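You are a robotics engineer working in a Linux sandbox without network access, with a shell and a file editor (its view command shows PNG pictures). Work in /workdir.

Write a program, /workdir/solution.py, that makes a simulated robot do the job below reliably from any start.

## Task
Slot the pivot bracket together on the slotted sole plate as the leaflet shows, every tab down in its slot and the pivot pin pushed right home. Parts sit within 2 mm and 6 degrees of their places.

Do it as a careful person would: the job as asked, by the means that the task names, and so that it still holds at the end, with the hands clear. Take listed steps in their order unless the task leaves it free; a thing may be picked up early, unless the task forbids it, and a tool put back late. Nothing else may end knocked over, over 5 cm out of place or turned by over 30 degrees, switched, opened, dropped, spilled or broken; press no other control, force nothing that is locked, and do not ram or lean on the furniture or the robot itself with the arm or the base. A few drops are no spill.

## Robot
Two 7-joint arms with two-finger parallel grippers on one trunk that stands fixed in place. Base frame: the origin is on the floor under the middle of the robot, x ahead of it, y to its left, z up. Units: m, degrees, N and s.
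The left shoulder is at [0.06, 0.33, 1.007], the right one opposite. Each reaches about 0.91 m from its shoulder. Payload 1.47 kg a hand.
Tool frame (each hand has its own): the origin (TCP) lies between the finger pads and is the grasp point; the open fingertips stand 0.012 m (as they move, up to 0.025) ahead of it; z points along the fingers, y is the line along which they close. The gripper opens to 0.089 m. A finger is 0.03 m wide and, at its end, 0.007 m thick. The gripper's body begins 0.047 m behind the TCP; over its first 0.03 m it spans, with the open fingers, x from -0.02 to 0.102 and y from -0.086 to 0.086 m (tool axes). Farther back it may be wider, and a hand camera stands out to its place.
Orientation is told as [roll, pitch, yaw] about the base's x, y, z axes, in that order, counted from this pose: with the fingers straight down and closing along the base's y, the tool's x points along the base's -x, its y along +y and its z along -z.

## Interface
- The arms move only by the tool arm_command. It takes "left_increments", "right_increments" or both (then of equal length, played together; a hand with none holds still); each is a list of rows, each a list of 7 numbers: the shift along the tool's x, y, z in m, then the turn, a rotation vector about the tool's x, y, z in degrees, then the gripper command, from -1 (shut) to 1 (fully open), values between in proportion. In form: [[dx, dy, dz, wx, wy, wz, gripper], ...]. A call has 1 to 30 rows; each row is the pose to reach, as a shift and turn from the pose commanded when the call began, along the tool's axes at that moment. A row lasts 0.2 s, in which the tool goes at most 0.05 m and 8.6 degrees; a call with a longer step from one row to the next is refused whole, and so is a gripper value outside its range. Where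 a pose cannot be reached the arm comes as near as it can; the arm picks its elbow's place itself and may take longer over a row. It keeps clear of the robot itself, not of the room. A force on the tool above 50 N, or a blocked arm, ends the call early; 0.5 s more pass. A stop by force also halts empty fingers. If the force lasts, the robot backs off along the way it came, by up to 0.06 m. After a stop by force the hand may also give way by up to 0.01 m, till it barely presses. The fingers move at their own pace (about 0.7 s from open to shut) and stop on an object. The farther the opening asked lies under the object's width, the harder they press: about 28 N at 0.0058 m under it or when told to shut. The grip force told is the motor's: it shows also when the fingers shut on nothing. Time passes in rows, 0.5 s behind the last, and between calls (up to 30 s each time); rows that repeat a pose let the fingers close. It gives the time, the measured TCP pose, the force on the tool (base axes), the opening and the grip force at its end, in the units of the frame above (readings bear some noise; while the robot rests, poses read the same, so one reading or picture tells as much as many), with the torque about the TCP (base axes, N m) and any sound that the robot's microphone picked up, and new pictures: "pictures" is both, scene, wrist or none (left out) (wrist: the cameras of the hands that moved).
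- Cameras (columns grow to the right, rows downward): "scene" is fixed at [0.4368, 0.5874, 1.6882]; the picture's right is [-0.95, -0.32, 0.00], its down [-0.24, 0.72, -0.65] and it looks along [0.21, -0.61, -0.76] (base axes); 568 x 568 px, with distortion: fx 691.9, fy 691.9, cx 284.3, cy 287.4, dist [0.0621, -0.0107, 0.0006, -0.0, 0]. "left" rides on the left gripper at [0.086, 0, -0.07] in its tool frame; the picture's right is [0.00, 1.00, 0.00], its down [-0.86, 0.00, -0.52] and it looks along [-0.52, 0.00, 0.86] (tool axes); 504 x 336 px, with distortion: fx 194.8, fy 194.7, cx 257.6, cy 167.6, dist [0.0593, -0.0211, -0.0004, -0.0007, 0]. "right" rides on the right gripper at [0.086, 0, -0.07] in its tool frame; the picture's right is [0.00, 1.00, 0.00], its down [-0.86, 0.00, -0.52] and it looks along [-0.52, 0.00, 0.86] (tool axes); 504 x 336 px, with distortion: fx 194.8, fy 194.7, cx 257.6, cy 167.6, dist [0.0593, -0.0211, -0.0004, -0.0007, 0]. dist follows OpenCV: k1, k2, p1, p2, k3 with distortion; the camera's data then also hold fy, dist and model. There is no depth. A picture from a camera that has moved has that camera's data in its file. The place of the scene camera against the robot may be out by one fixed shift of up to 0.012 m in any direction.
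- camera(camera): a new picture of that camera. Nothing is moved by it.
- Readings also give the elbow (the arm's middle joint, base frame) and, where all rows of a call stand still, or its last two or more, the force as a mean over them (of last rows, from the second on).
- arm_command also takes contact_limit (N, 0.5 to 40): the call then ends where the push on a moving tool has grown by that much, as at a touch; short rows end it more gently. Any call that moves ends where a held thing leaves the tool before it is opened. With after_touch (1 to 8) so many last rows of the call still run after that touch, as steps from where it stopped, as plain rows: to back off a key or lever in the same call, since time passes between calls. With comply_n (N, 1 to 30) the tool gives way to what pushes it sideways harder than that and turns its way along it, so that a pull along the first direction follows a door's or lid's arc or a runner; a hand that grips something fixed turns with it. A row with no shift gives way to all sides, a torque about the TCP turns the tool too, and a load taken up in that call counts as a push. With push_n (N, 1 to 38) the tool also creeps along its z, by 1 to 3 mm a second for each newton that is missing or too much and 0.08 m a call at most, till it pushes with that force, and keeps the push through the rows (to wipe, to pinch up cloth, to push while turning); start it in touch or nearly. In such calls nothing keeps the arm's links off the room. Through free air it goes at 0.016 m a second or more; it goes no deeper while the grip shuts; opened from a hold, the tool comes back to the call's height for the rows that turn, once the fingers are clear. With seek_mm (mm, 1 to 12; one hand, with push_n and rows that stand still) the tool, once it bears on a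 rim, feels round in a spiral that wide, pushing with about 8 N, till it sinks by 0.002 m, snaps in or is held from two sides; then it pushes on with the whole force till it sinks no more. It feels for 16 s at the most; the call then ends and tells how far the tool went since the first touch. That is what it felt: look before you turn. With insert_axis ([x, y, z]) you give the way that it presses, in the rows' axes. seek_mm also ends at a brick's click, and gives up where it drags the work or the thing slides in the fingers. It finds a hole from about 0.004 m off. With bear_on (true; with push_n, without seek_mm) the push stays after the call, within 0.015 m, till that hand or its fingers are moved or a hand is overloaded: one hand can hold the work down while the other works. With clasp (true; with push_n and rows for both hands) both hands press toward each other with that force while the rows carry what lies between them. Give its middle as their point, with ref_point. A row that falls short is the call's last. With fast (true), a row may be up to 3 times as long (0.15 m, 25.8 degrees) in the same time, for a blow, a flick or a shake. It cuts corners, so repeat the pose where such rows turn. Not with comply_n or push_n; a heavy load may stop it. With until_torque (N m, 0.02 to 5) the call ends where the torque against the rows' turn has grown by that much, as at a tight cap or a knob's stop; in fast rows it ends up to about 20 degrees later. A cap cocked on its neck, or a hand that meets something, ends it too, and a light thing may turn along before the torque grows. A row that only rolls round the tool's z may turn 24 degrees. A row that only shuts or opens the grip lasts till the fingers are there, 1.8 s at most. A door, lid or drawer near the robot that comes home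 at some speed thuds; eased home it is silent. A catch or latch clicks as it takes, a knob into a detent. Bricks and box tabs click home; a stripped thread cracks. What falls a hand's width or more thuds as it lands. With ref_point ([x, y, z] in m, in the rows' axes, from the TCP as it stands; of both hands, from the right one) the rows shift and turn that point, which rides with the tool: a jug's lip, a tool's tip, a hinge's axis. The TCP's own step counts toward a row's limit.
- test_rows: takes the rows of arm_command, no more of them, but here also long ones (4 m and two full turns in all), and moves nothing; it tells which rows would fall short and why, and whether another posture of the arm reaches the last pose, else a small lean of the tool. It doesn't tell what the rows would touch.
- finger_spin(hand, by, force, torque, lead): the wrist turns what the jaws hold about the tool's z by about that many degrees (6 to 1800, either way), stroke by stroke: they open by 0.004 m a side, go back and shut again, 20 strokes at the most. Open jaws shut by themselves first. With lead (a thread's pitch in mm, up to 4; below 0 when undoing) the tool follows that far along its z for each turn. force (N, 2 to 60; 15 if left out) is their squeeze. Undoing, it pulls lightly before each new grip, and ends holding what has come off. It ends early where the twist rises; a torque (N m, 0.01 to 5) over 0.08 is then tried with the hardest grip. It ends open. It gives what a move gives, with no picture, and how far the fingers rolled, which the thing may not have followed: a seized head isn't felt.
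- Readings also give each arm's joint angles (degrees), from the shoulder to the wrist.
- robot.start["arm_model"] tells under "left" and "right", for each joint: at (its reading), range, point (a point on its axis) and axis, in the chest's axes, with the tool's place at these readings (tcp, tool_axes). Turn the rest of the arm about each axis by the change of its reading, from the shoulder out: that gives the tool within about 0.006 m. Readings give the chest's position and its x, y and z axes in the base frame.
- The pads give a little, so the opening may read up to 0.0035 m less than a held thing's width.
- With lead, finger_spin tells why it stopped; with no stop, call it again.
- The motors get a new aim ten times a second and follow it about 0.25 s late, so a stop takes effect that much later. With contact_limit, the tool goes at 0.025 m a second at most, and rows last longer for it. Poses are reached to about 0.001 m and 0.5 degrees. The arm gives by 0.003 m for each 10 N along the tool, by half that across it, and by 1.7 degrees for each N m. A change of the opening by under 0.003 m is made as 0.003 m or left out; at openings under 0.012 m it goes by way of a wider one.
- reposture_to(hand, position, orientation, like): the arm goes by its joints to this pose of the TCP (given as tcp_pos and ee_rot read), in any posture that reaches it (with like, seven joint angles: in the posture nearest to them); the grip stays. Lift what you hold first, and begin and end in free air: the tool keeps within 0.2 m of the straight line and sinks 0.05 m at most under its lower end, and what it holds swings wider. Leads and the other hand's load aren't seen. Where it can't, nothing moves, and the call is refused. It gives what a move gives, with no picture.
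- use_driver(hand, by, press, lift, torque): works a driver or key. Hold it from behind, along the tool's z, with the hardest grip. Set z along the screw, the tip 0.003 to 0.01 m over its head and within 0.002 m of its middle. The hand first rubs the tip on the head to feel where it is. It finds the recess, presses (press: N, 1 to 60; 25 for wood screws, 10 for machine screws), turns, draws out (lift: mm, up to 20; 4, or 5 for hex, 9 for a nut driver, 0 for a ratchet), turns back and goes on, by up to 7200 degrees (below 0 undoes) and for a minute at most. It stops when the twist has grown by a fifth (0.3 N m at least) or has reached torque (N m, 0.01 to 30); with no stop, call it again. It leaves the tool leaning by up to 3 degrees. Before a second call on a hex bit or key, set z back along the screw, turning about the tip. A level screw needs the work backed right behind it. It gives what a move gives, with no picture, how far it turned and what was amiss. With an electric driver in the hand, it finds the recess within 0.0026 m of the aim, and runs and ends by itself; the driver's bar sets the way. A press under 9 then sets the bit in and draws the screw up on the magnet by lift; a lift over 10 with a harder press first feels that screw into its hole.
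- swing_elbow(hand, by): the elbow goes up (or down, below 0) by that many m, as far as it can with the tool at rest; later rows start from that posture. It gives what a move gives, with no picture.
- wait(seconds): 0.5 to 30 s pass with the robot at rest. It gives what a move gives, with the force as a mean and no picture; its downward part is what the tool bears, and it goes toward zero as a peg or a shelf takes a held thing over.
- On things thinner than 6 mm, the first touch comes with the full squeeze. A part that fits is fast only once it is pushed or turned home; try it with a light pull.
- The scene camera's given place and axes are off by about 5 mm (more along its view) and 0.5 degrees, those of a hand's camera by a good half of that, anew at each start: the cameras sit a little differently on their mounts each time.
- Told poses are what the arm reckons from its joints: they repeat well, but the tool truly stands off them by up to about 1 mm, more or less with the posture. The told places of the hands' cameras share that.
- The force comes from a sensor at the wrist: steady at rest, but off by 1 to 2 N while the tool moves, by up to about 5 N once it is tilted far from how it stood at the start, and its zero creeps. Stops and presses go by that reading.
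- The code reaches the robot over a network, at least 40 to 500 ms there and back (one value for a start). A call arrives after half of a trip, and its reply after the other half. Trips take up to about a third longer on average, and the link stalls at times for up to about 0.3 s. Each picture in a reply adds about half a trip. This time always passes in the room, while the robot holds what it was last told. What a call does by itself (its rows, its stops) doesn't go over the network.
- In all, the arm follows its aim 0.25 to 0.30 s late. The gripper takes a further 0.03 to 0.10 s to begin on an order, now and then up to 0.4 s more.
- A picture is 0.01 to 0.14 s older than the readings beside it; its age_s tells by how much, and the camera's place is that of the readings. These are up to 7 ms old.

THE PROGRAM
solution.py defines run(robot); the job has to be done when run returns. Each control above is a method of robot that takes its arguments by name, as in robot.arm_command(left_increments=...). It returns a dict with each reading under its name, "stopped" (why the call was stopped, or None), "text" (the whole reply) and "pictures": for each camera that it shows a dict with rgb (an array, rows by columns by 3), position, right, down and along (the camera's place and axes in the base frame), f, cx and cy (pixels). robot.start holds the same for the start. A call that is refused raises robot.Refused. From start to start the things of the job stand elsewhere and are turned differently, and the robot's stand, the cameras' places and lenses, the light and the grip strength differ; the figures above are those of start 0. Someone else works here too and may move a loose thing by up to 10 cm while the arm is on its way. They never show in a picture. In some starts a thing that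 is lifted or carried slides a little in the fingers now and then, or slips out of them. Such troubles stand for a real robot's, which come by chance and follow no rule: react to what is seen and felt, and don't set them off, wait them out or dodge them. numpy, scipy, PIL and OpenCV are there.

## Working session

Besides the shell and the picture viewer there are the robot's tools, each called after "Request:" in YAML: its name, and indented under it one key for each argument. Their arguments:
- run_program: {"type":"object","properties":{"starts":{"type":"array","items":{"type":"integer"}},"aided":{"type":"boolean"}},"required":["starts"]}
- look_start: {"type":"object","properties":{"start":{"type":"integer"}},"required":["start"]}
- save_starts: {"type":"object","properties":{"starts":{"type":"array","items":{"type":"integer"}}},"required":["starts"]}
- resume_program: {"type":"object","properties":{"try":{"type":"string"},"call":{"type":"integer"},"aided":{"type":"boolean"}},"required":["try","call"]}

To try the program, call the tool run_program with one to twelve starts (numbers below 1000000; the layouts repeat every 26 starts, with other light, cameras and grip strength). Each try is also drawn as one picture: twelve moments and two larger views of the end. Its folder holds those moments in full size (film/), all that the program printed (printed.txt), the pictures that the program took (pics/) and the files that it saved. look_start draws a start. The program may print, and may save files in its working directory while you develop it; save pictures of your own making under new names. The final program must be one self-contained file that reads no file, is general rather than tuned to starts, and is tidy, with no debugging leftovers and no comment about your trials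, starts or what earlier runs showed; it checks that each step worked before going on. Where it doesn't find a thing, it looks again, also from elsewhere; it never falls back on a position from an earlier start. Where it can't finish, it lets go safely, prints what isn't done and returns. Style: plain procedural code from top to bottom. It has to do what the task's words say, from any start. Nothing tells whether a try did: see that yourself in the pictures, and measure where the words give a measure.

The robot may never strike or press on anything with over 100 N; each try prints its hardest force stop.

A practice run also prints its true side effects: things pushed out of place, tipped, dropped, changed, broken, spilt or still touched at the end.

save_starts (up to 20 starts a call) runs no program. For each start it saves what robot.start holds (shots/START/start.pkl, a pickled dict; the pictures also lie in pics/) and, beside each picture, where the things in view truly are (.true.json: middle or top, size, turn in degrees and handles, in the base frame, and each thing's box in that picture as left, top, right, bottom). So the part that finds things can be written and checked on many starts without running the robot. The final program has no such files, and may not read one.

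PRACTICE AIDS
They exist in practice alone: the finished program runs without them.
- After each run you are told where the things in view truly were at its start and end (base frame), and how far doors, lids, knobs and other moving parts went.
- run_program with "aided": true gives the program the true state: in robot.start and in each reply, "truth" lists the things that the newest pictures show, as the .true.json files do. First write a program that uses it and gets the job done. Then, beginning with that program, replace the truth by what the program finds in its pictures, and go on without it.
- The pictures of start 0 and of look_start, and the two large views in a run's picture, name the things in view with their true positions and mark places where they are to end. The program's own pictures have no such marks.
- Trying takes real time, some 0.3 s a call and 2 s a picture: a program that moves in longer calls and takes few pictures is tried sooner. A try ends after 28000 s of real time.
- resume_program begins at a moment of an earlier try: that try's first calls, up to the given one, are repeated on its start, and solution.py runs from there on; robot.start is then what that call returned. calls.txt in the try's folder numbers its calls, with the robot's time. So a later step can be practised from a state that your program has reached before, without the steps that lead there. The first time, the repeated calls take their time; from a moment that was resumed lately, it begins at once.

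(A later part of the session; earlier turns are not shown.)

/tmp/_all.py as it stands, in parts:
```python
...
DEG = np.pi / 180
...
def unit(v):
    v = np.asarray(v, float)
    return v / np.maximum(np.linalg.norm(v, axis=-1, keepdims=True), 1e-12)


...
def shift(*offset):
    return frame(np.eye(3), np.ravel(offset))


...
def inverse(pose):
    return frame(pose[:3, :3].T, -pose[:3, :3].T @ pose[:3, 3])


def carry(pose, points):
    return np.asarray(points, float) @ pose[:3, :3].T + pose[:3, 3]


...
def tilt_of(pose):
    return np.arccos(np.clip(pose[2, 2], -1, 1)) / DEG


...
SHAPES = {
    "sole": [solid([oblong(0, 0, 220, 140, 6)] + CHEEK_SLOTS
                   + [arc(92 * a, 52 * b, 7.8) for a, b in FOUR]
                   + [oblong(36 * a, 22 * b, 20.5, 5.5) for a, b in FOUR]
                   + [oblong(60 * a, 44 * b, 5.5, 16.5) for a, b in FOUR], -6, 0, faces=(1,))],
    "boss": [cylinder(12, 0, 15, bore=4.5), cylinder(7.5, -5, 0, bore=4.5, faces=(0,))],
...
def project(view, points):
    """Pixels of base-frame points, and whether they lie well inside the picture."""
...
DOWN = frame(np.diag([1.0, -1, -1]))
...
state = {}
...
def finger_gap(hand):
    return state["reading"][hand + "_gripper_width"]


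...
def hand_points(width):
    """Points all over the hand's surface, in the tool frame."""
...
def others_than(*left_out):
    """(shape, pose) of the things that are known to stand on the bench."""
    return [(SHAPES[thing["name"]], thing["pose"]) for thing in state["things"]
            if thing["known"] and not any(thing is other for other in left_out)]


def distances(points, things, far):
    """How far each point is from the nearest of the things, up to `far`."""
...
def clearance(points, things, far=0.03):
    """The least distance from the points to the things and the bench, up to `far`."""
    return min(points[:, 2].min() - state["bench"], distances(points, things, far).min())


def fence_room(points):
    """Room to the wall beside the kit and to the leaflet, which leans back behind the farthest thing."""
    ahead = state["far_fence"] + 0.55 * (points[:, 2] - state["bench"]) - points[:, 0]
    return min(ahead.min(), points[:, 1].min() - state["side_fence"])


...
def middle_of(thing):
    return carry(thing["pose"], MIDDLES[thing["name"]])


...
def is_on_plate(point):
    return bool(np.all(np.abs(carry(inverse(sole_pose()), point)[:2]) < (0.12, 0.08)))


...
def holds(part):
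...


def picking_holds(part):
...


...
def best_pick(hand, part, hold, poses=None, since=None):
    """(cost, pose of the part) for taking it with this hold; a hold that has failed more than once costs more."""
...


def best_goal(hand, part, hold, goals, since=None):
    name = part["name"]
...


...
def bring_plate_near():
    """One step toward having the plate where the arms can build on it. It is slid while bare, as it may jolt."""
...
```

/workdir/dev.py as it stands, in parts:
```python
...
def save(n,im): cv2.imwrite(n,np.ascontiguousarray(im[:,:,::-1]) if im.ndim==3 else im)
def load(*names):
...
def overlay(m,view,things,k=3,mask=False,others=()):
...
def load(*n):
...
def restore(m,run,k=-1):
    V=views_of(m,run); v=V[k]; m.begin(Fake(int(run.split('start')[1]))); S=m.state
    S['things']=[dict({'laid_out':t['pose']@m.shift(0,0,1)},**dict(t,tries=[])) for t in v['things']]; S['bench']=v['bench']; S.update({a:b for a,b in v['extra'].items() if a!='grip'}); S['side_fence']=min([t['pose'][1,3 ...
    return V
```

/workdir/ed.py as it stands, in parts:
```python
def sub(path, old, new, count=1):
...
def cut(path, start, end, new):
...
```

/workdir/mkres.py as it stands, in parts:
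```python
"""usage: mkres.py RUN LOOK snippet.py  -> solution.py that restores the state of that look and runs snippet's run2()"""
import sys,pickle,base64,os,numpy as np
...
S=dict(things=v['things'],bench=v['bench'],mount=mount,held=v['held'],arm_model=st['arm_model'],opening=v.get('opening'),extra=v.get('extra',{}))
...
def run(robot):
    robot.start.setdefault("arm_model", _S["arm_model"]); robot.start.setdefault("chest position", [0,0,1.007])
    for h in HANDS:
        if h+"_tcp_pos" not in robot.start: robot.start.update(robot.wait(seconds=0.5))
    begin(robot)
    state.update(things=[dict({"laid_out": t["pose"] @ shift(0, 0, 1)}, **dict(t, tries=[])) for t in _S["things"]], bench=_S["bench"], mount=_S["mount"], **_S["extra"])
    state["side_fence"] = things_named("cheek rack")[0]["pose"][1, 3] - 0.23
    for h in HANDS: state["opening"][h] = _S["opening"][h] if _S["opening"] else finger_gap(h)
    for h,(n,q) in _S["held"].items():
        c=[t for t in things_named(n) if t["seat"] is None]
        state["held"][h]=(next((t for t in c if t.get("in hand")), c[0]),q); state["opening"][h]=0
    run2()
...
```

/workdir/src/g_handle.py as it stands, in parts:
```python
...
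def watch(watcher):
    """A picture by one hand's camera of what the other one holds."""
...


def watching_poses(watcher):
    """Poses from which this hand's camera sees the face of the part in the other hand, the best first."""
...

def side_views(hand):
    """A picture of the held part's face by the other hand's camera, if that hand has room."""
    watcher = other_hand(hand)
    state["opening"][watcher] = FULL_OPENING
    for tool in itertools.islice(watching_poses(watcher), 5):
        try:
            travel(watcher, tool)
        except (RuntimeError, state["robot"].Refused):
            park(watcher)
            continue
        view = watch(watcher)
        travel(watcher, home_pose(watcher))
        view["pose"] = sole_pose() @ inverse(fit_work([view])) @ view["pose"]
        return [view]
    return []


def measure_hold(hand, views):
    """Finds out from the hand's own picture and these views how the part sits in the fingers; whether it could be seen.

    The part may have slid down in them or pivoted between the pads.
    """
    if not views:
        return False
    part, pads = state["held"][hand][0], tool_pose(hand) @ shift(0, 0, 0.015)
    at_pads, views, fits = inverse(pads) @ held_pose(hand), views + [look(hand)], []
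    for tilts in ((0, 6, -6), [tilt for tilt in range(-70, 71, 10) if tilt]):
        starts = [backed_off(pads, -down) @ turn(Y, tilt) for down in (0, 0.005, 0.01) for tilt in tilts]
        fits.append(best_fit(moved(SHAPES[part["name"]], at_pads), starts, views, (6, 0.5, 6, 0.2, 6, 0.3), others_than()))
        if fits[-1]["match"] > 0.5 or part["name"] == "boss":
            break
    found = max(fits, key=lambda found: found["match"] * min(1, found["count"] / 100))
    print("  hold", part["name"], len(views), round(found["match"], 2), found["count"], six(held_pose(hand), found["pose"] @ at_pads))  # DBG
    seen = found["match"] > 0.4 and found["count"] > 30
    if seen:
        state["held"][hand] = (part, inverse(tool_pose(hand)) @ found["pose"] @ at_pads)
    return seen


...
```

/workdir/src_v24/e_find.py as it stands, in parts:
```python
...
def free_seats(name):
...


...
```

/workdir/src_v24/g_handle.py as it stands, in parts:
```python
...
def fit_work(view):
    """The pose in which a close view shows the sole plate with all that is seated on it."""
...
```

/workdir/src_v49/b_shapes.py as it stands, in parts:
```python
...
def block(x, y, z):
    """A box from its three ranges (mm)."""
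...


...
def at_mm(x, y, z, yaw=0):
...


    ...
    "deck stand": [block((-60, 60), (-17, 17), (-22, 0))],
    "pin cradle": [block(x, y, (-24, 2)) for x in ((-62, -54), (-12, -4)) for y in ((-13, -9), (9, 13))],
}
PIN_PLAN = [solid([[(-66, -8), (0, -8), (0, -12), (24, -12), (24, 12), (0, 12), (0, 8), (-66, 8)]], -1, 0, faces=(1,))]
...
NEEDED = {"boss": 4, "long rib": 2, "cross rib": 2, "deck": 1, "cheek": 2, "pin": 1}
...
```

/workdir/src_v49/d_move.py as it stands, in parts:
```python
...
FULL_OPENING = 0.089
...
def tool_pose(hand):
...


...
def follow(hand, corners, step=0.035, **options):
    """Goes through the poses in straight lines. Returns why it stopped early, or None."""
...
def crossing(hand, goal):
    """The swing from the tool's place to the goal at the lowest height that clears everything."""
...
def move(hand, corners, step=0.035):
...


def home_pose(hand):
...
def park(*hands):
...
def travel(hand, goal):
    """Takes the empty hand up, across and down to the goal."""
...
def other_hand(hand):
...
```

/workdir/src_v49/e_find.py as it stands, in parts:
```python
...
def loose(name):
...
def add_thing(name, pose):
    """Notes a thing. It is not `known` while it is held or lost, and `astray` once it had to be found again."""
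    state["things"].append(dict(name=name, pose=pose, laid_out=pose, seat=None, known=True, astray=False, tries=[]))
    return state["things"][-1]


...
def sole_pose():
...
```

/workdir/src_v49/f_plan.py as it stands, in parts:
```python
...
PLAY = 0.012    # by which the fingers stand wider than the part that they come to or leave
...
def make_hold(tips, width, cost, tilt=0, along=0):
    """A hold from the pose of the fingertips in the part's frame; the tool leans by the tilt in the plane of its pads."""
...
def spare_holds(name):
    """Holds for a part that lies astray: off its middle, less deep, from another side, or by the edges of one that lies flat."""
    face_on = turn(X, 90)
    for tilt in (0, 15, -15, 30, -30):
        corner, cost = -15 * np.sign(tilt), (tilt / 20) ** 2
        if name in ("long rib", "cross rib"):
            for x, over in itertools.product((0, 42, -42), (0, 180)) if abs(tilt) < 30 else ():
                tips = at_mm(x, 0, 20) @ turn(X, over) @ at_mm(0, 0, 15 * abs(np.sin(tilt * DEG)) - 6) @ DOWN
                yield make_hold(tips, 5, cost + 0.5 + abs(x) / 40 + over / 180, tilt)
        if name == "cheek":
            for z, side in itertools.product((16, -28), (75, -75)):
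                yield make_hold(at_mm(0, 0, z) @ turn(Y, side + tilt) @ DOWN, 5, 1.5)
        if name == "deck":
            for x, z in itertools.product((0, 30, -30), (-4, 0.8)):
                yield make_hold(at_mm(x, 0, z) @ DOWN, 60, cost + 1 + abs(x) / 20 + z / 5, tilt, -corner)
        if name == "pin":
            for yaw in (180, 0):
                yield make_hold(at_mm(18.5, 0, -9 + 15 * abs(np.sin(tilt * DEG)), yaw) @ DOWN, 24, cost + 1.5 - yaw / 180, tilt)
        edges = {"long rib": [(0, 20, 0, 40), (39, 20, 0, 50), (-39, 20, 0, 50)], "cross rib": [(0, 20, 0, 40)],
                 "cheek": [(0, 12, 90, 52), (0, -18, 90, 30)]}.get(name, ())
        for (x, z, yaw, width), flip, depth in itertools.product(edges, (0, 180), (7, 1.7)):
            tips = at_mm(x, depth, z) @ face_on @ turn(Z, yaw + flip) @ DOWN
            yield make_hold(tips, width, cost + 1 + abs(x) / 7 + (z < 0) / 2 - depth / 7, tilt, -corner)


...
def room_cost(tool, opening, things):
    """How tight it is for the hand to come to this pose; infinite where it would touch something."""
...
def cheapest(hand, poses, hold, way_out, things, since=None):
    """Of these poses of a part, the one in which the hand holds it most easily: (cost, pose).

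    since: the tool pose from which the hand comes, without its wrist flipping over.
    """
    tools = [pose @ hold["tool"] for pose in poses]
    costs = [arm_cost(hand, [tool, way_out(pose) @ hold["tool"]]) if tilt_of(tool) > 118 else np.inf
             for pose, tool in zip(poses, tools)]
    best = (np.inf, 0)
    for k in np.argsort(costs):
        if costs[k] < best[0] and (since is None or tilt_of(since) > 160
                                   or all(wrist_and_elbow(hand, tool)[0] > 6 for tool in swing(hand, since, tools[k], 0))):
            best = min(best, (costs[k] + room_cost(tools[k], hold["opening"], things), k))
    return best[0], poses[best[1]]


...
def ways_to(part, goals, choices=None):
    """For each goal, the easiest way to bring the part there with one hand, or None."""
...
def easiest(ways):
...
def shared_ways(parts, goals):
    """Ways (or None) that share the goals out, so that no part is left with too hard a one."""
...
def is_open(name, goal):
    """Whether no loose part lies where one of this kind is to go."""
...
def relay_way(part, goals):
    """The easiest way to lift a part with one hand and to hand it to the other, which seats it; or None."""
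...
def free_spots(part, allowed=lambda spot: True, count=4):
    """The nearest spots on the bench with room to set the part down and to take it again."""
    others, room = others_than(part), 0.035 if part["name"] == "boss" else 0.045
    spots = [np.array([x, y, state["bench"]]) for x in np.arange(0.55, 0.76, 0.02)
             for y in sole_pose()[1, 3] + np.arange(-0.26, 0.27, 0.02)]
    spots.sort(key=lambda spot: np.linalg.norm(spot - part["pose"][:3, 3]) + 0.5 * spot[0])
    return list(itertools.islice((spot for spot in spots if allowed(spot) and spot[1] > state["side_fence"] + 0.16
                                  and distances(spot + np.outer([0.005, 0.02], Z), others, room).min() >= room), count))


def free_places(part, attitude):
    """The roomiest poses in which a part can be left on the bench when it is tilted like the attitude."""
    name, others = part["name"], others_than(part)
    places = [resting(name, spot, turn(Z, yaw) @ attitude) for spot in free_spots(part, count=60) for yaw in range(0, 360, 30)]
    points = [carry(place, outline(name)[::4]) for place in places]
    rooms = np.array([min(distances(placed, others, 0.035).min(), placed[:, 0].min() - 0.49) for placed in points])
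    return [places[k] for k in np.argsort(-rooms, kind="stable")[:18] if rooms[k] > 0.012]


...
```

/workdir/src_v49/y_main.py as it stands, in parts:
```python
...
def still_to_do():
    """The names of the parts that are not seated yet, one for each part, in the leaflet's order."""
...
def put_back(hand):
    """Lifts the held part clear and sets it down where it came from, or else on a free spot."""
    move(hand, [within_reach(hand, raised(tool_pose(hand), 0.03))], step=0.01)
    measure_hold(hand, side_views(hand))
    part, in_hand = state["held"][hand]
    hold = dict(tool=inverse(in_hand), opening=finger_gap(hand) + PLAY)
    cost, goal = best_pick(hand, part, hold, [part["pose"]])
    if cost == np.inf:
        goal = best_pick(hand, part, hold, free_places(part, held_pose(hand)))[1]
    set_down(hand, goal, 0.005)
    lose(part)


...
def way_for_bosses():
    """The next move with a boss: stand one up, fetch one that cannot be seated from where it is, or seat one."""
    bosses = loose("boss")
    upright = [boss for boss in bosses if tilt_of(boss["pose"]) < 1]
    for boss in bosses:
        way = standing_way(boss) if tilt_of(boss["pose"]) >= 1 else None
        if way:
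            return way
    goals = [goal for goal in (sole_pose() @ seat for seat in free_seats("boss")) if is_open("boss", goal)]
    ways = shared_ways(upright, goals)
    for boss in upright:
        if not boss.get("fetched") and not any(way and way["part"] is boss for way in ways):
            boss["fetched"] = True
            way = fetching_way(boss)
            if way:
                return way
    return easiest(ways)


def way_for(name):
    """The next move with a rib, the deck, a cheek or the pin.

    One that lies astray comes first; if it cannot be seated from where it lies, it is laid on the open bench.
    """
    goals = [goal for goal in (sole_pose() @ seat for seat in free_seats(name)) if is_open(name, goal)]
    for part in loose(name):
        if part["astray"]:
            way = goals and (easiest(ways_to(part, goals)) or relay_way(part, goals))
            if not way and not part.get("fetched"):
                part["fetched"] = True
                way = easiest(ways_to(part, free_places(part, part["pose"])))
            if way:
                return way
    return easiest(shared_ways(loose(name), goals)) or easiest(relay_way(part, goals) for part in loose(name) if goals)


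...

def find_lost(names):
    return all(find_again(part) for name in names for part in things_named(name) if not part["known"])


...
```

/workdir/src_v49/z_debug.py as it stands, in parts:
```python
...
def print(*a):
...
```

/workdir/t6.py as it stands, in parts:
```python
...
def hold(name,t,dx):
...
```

View /workdir/v/a.png

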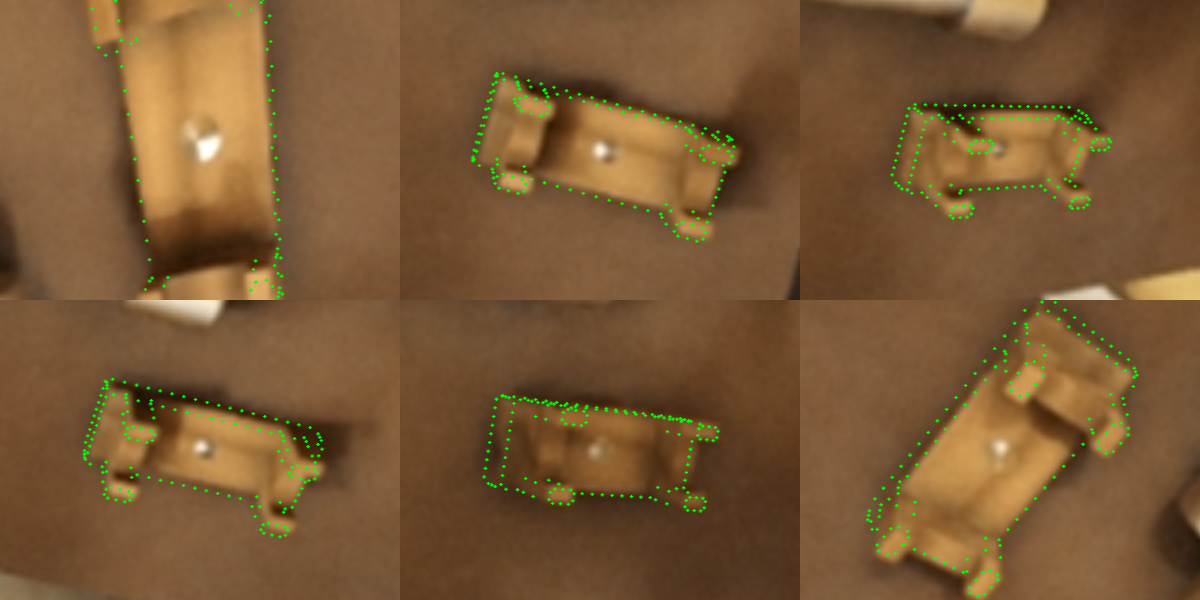

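```bash
cd /workdir && cat > q.py <<'EOF'
from ed import *
sub('b_shapes.py','''for y in ((-13, -9), (9, 13))],''','''for y in ((-13, -9), (9, 13))]
    + [block((-66, -2), (-13, 13), (-24, -14))],''')
sub('f_plan.py','''            for yaw in (180, 0):
                yield make_hold(at_mm(18.5, 0, -9 + 15 * abs(np.sin(tilt * DEG)), yaw) @ DOWN, 24, cost + 1.5 - yaw / 180, tilt)
''','''            for yaw, (x, depth, width) in itertools.product((180, 0), ((18.5, 9, 24), (-20, 7, 16), (-38, 6, 16), (-56, 5, 16))):
                tips = at_mm(x, 0, 15 * abs(np.sin(tilt * DEG)) - depth, yaw) @ DOWN
                yield make_hold(tips, width, cost + 1.5 - yaw / 180 + max(0, -x) / 40, tilt)
''')
sub('f_plan.py','''            best = min(best, (costs[k] + room_cost(tools[k], hold["opening"], things), k))
''','''            cost = costs[k] + room_cost(tools[k], hold["opening"], things)
            if cost < best[0] and clearance(carry(tools[k], hand_points(hold["width"])), things, 0.002) > 0.0008:
                best = (cost, k)
''')
sub('y_main.py','dict(tool=inverse(in_hand), opening=finger_gap(hand) + PLAY)','dict(tool=inverse(in_hand), width=finger_gap(hand), opening=finger_gap(hand) + PLAY)')
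cut('y_main.py','def way_for(name):','def find_lost','''def laying_way(part):
    """A way to lay a stray part on the open bench, or None; no part is moved like this more than twice."""
    part["moves"] += 1
    return easiest(ways_to(part, free_places(part, part["pose"]))) if part["moves"] < 3 else None


def way_for(name):
    """The next move with a rib, the deck, a cheek or the pin; one that lies astray comes first."""
    goals = [goal for goal in (sole_pose() @ seat for seat in free_seats(name)) if is_open(name, goal)]
    if not goals:
        return None
    for part in loose(name):
        way = part["astray"] and (easiest(ways_to(part, goals)) or relay_way(part, goals) or laying_way(part))
        if way:
            return way
    return easiest(shared_ways(loose(name), goals)) or easiest(relay_way(part, goals) for part in loose(name))


def next_step():
    """Does the next thing toward the finished bracket, or else moves a stray part out of the way; whether it did."""
    to_do = still_to_do()
    if not state["plate_near"] and all(tilt_of(boss["pose"]) < 1 for boss in loose("boss")):
        bring_plate_near()
        return True
    way = way_for_bosses() if to_do[0] == "boss" else way_for(to_do[0])
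    following = next((name for name in to_do if name != "boss"), None)
    for part in [part for name in list(NEEDED)[:0:-1] for part in loose(name) if part["astray"]]:
        way = way or to_do[0] == "boss" and part["name"] == following and way_for(following) or laying_way(part)
    if way:
        carry_out(way)
        state["work_in_doubt"] |= not still_to_do()
    return bool(way)


''')
sub('e_find.py','astray=False, tries=[])','astray=False, tries=[], moves=0)')
sub('y_main.py','''        if not boss.get("fetched") and not any(way and way["part"] is boss for way in ways):
            boss["fetched"] = True
''','''        if boss["moves"] < 2 and not any(way and way["part"] is boss for way in ways):
            boss["moves"] += 1
''')
for f in ('dev.py','mkres.py'):
    s=open(f).read(); s=s.replace("{'laid_out':t","{'moves':0,'laid_out':t").replace('{"laid_out": t','{"moves": 0, "laid_out": t'); open(f,'w').write(s)
EOF
python3 q.py; sh build.sh; cat > t17.py <<'EOF'
"""offline: play on from the last look of runs"""
from dev import *
import time,sys
m=load(*"abcdefghy")
m.print=lambda *a:None
for arg in sys.argv[1:]:
    run,k=(arg.split(':')+['-1'])[:2]
    V=restore(m,run,int(k)); S=m.state; out=[]
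    for t in S['things']: t['known']=True; t['moves']=0
    def carry_out(w):
        p=w['part']; p['pose']=w['goal']; on=m.is_on_plate(w['goal'][:3,3])
        if on: p['seat']=m.inverse(m.sole_pose())@w['goal']
        elif p['name']!='boss': p['astray']=True
        out.append('%s%s%s[%s w%d]:%.1f'%(p['name'][:2] ,'' if on else '>','R' if 'meeting' in w else '',w['hand'][0],round(w['hold']['width']*1e3),w['cost']))
    m.carry_out=carry_out; t=time.time()
    while m.still_to_do() and len(out)<20 and m.next_step(): pass
    print(run,' '.join(out),'LEFT '+str(m.still_to_do()) if m.still_to_do() else '','%ds'%(time.time()-t),flush=True)
EOF
k=$(awk '/forced drop of cheek/{c++} c>=1' runs/050_start217/log.txt | awk '/== cheek/{c++} c>=1' | grep -m1 "look #" | sed 's/.*#\([0-9]*\).*/\1/')
(python3 t17.py 050_start212 050_start213 050_start217:$k > v/a.txt & python3 t17.py 050_start210 041_start148 > v/b.txt; wait); cat v/a.txt v/b.txt
```

```text
050_start212 piR[r w16]:12.1  2s
050_start213 piR[r w16]:11.0  2s
050_start217 chR[r w52]:1.8 ch[r w5]:3.0 pi[r w24]:1.7  2s
050_start210 lo>[r w40]:2.2 lo>[r w40]:2.2 LEFT ['long rib', 'cross rib', 'cross rib', 'deck', 'cheek', 'cheek', 'pin'] 4s
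041_start148 ch>[r w30]:3.1 chR[r w52]:0.6 ch[r w5]:3.0 pi[r w24]:1.8  3s
```

```bash
cd /workdir && cat > q.py <<'EOF'
from dev import *
m=load(*"abcdefghy")
V=restore(m,'050_start210',-1); S=m.state
for t in S['things']: t['known']=True
cr=[p for p in m.loose('cross rib') if p['astray']][0]; lo=m.loose('long rib')[0]
goals=[m.sole_pose()@s for s in m.free_seats('long rib')]
print([m.is_open('long rib',g) for g in goals], len(m.free_places(cr,cr['pose'])))
print('cr picks',sorted((round(m.best_pick(h,cr,hd)[0],1),h,hd['width']) for hd in m.picking_holds(cr) for h in m.HANDS)[:3])
print('lo picks',sorted((round(m.best_pick(h,lo,hd)[0]+hd['cost'],1),h,hd['width']) for hd in m.picking_holds(lo) for h in m.HANDS)[:3])
print('lo puts',sorted((round(m.best_goal(h,lo,hd,goals)[0]+hd['cost'],1),h,hd['width']) for hd in m.holds(lo) for h in m.HANDS)[:3])
c=m.middle_of(cr); ims=[]
W=[v for v in V if 476<v['t']<620]
for v in sorted(W,key=lambda v:m.unit(c-v['pose'][:3,3])[2])[:6:2]:
    im=overlay(m,v,[(m.SHAPES['cross rib'],cr['pose'])],k=2); u,w=m.project(v,c[None])[0][0]*2
    u=int(np.clip(u,210,1008-210)); w=int(np.clip(w,190,672-190)); ims.append(im[w-190:w+190,u-210:u+210])
save('v/a.png',np.hstack(ims))
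EOF
python3 q.py
```

```text
[False] 0
cr picks [(np.float64(0.1), 'left', 0.04), (np.float64(0.1), 'left', 0.04), (np.float64(0.1), 'left', 0.04)]
lo picks [(np.float64(1.4), 'right', 0.04), (np.float64(2.0), 'right', 0.04), (np.float64(2.3), 'left', 0.04)]
lo puts [(np.float64(0.0), 'left', 0.005), (np.float64(0.1), 'left', 0.005), (np.float64(0.1), 'right', 0.005)]
```

View /workdir/v/a.png

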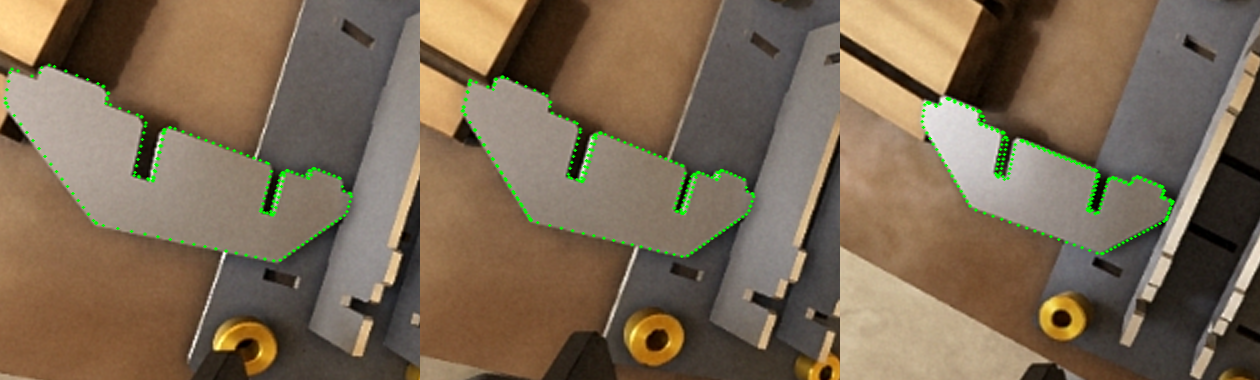

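```bash
cd /workdir && cat > q.py <<'EOF'
from ed import *
sub('f_plan.py','''    others, room = others_than(part), 0.035 if part["name"] == "boss" else 0.045
    spots = [np.array([x, y, state["bench"]]) for x in np.arange(0.55, 0.76, 0.02)''','''    others, room = others_than(part), 0.035
    spots = [np.array([x, y, state["bench"]]) for x in np.arange(0.55, 0.76 if part["name"] == "boss" else 0.8, 0.02)''')
sub('f_plan.py','''    rooms = np.array([min(distances(placed, others, 0.035).min(), placed[:, 0].min() - 0.49) for placed in points])
    return [places[k] for k in np.argsort(-rooms, kind="stable")[:18] if rooms[k] > 0.012]''','''    rooms = np.array([min(distances(placed, others, 0.035).min(), placed[:, 0].min() - 0.49, fence_room(placed) + 0.01)
                      for placed in points])
    return [places[k] for k in np.argsort(-rooms, kind="stable")[:18] if rooms[k] > 0.009]''')
sub('y_main.py','''        way = part["astray"] and (easiest(ways_to(part, goals)) or relay_way(part, goals) or laying_way(part))
        if way:
            return way
''','''        if part["astray"]:
            way = easiest(ways_to(part, goals)) or relay_way(part, goals)
            way = way if way and way["cost"] < 9 else laying_way(part) or way
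            if way:
                return way
''')
EOF
python3 q.py; sh build.sh
k=$(awk '/part seen long rib/{c++} c>=1' runs/050_start210/log.txt | grep -m1 "look #" | sed 's/.*#\([0-9]*\).*/\1/')
(python3 t17.py 050_start212 050_start213 > v/a.txt & python3 t17.py 050_start210 050_start210:$k > v/b.txt; wait); cat v/a.txt v/b.txt; grep -B6 -A4 "TROUBLE 417.2" runs/050_start213/log.txt | cut -c1-170 | grep -v "look #"
```

```text
050_start212 pi>[r w16]:2.3 pi[r w24]:1.8  5s
050_start213 pi>[r w16]:2.7 pi[r w24]:1.9  7s
050_start210 cr>[l w40]:1.7 loR[l w40]:4.3 crR[l w40]:4.0 cr[l w5]:2.0 de[r w60]:1.2 ch[r w5]:3.4 ch[r w5]:3.7 pi[r w24]:1.7  6s
050_start210 cr>[r w40]:2.4 lo[l w5]:0.1 crR[r w40]:3.9 cr[l w5]:2.0 de[r w60]:1.2 ch[r w5]:3.4 ch[r w5]:3.7 pi[r w24]:1.7  5s
       409.9 l n7 [0.648 0.019 0.822] e[-0.6  0.3 -0.8] a0.3 F[0.0, 0.2, -2.8] T[-0.04, 0.01, 0.0] w4.7 q7 -62 el0.24 s0.592 q6 61 pred 61 0.21  
       411.1 l n2 [0.648 0.019 0.804] e[ 0.7  0.2 -0. ] a0.4 F[-0.3, 0.2, -2.7] T[-0.04, -0.02, -0.01] w4.7 q7 -63 el0.24 s0.591 q6 60 pred 59 0.21  
   by joints right 413.8 [ 62.  19.  -2. 116. -86.  65.  87.] [-0.005 -0.013  0.008] [-0.51  0.87 -0.15  0.27  0.07  0.04] None
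       415.4 r n4 [0.503 0.052 0.813] e[-0.4 -0.7 -0.3] a0.1 F[0.0, -0.2, -0.3] T[0.05, -0.05, 0.13] w88.9 q7 102 el-0.14 s0.430 q6 64 pred 20 -0.13  
       417.2 r n4 [0.503 0.052 0.95 ] e[-0.5 -0.6  0.5] a0.3 F[0.4, -0.4, -0.2] T[0.06, -0.04, 0.14] w88.9 q7 86 el-0.21 s0.415 q6 64 pred 26 -0.19  
TROUBLE 417.2 it found no way there; nothing moved
       418.4 r n2 [0.502 0.051 0.951] e[ 0.1  0.9 -0.1] a0.1 F[-0.2, 0.0, -0.3] T[0.04, -0.07, 0.11] w88.9 q7 86 el-0.21 s0.415 q6 65 pred 26 -0.19  
       419.7 r n3 [0.5   0.082 0.984] e[ 1.  -9.8 -9.7] a0.0 F[0.0, 0.1, -0.1] T[0.04, -0.03, 0.08] w88.9 q7 82 el-0.20 s0.444 q6 66 pred 31 -0.19  
         >> right hand out of reach, approached as far as the arm can row 3 (row 3: the arm would meet the other arm; short by 0.014 m and 0.0 degrees)
TROUBLE 419.7 a move was cut short (out of reach)
```

```bash
cd /workdir && cat > q.py <<'EOF'
from ed import *
sub('d_move.py','''            except (RuntimeError, state["robot"].Refused):
                move(hand, crossing(hand, home_pose(hand)))
''','''            except (RuntimeError, state["robot"].Refused):
                tool = tool_pose(hand)
                if tool[2, 3] > state["bench"] + 0.18:    # draw away from the other arm before the wrist turns
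                    follow(hand, [shift((home_pose(hand) - tool)[:3, 3] / 2) @ tool])
                move(hand, crossing(hand, home_pose(hand)))
''')
cut('g_handle.py','def side_views(hand):','def measure_hold','''def side_views(hand):
    """A picture of the held part's face by the other hand's camera, if that hand has room."""
    watcher, view = other_hand(hand), None
    state["opening"][watcher] = FULL_OPENING
    for tool in itertools.islice(watching_poses(watcher), 5):
        try:
            travel(watcher, tool)
            view = watch(watcher)
            travel(watcher, home_pose(watcher))
        except (RuntimeError, state["robot"].Refused):
            park(watcher)
        if view:
            view["pose"] = sole_pose() @ inverse(fit_work([view])) @ view["pose"]
            return [view]
    return []


''')
EOF
python3 q.py; sh build.sh; (python3 t10.py 0 1 2 3 4 5 6 7 8 9 10 11 12 > v/a.txt & python3 t10.py 13 14 15 16 17 18 19 20 21 22 23 24 25 > v/b.txt; wait); cat v/a.txt v/b.txt | awk '{mx=0; for(i=2;i<=NF;i++){n=split($i,a,":"); if(n==2&&a[2]+0>mx)mx=a[2]+0}; printf "%s:%s%s%s ", $1, mx, ($0~/LEFT/?"LEFT":""), ($0~/R:/?"R":"")}'; sh build.sh dev snip.py
```

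```text
0:3.4 1:3.1 2:3.7 3:3.1 4:3.1 5:3.4 6:3.1 7:3.4 8:3.2 9:3.1 10:7.1 11:3.1 12:4.8 13:3.2 14:4.4 15:3.1 16:3.1 17:6.9 18:4.2 19:3.2 20:3.1 21:3.3 22:3.7 23:3.7 24:3.4 25:5.5 
```

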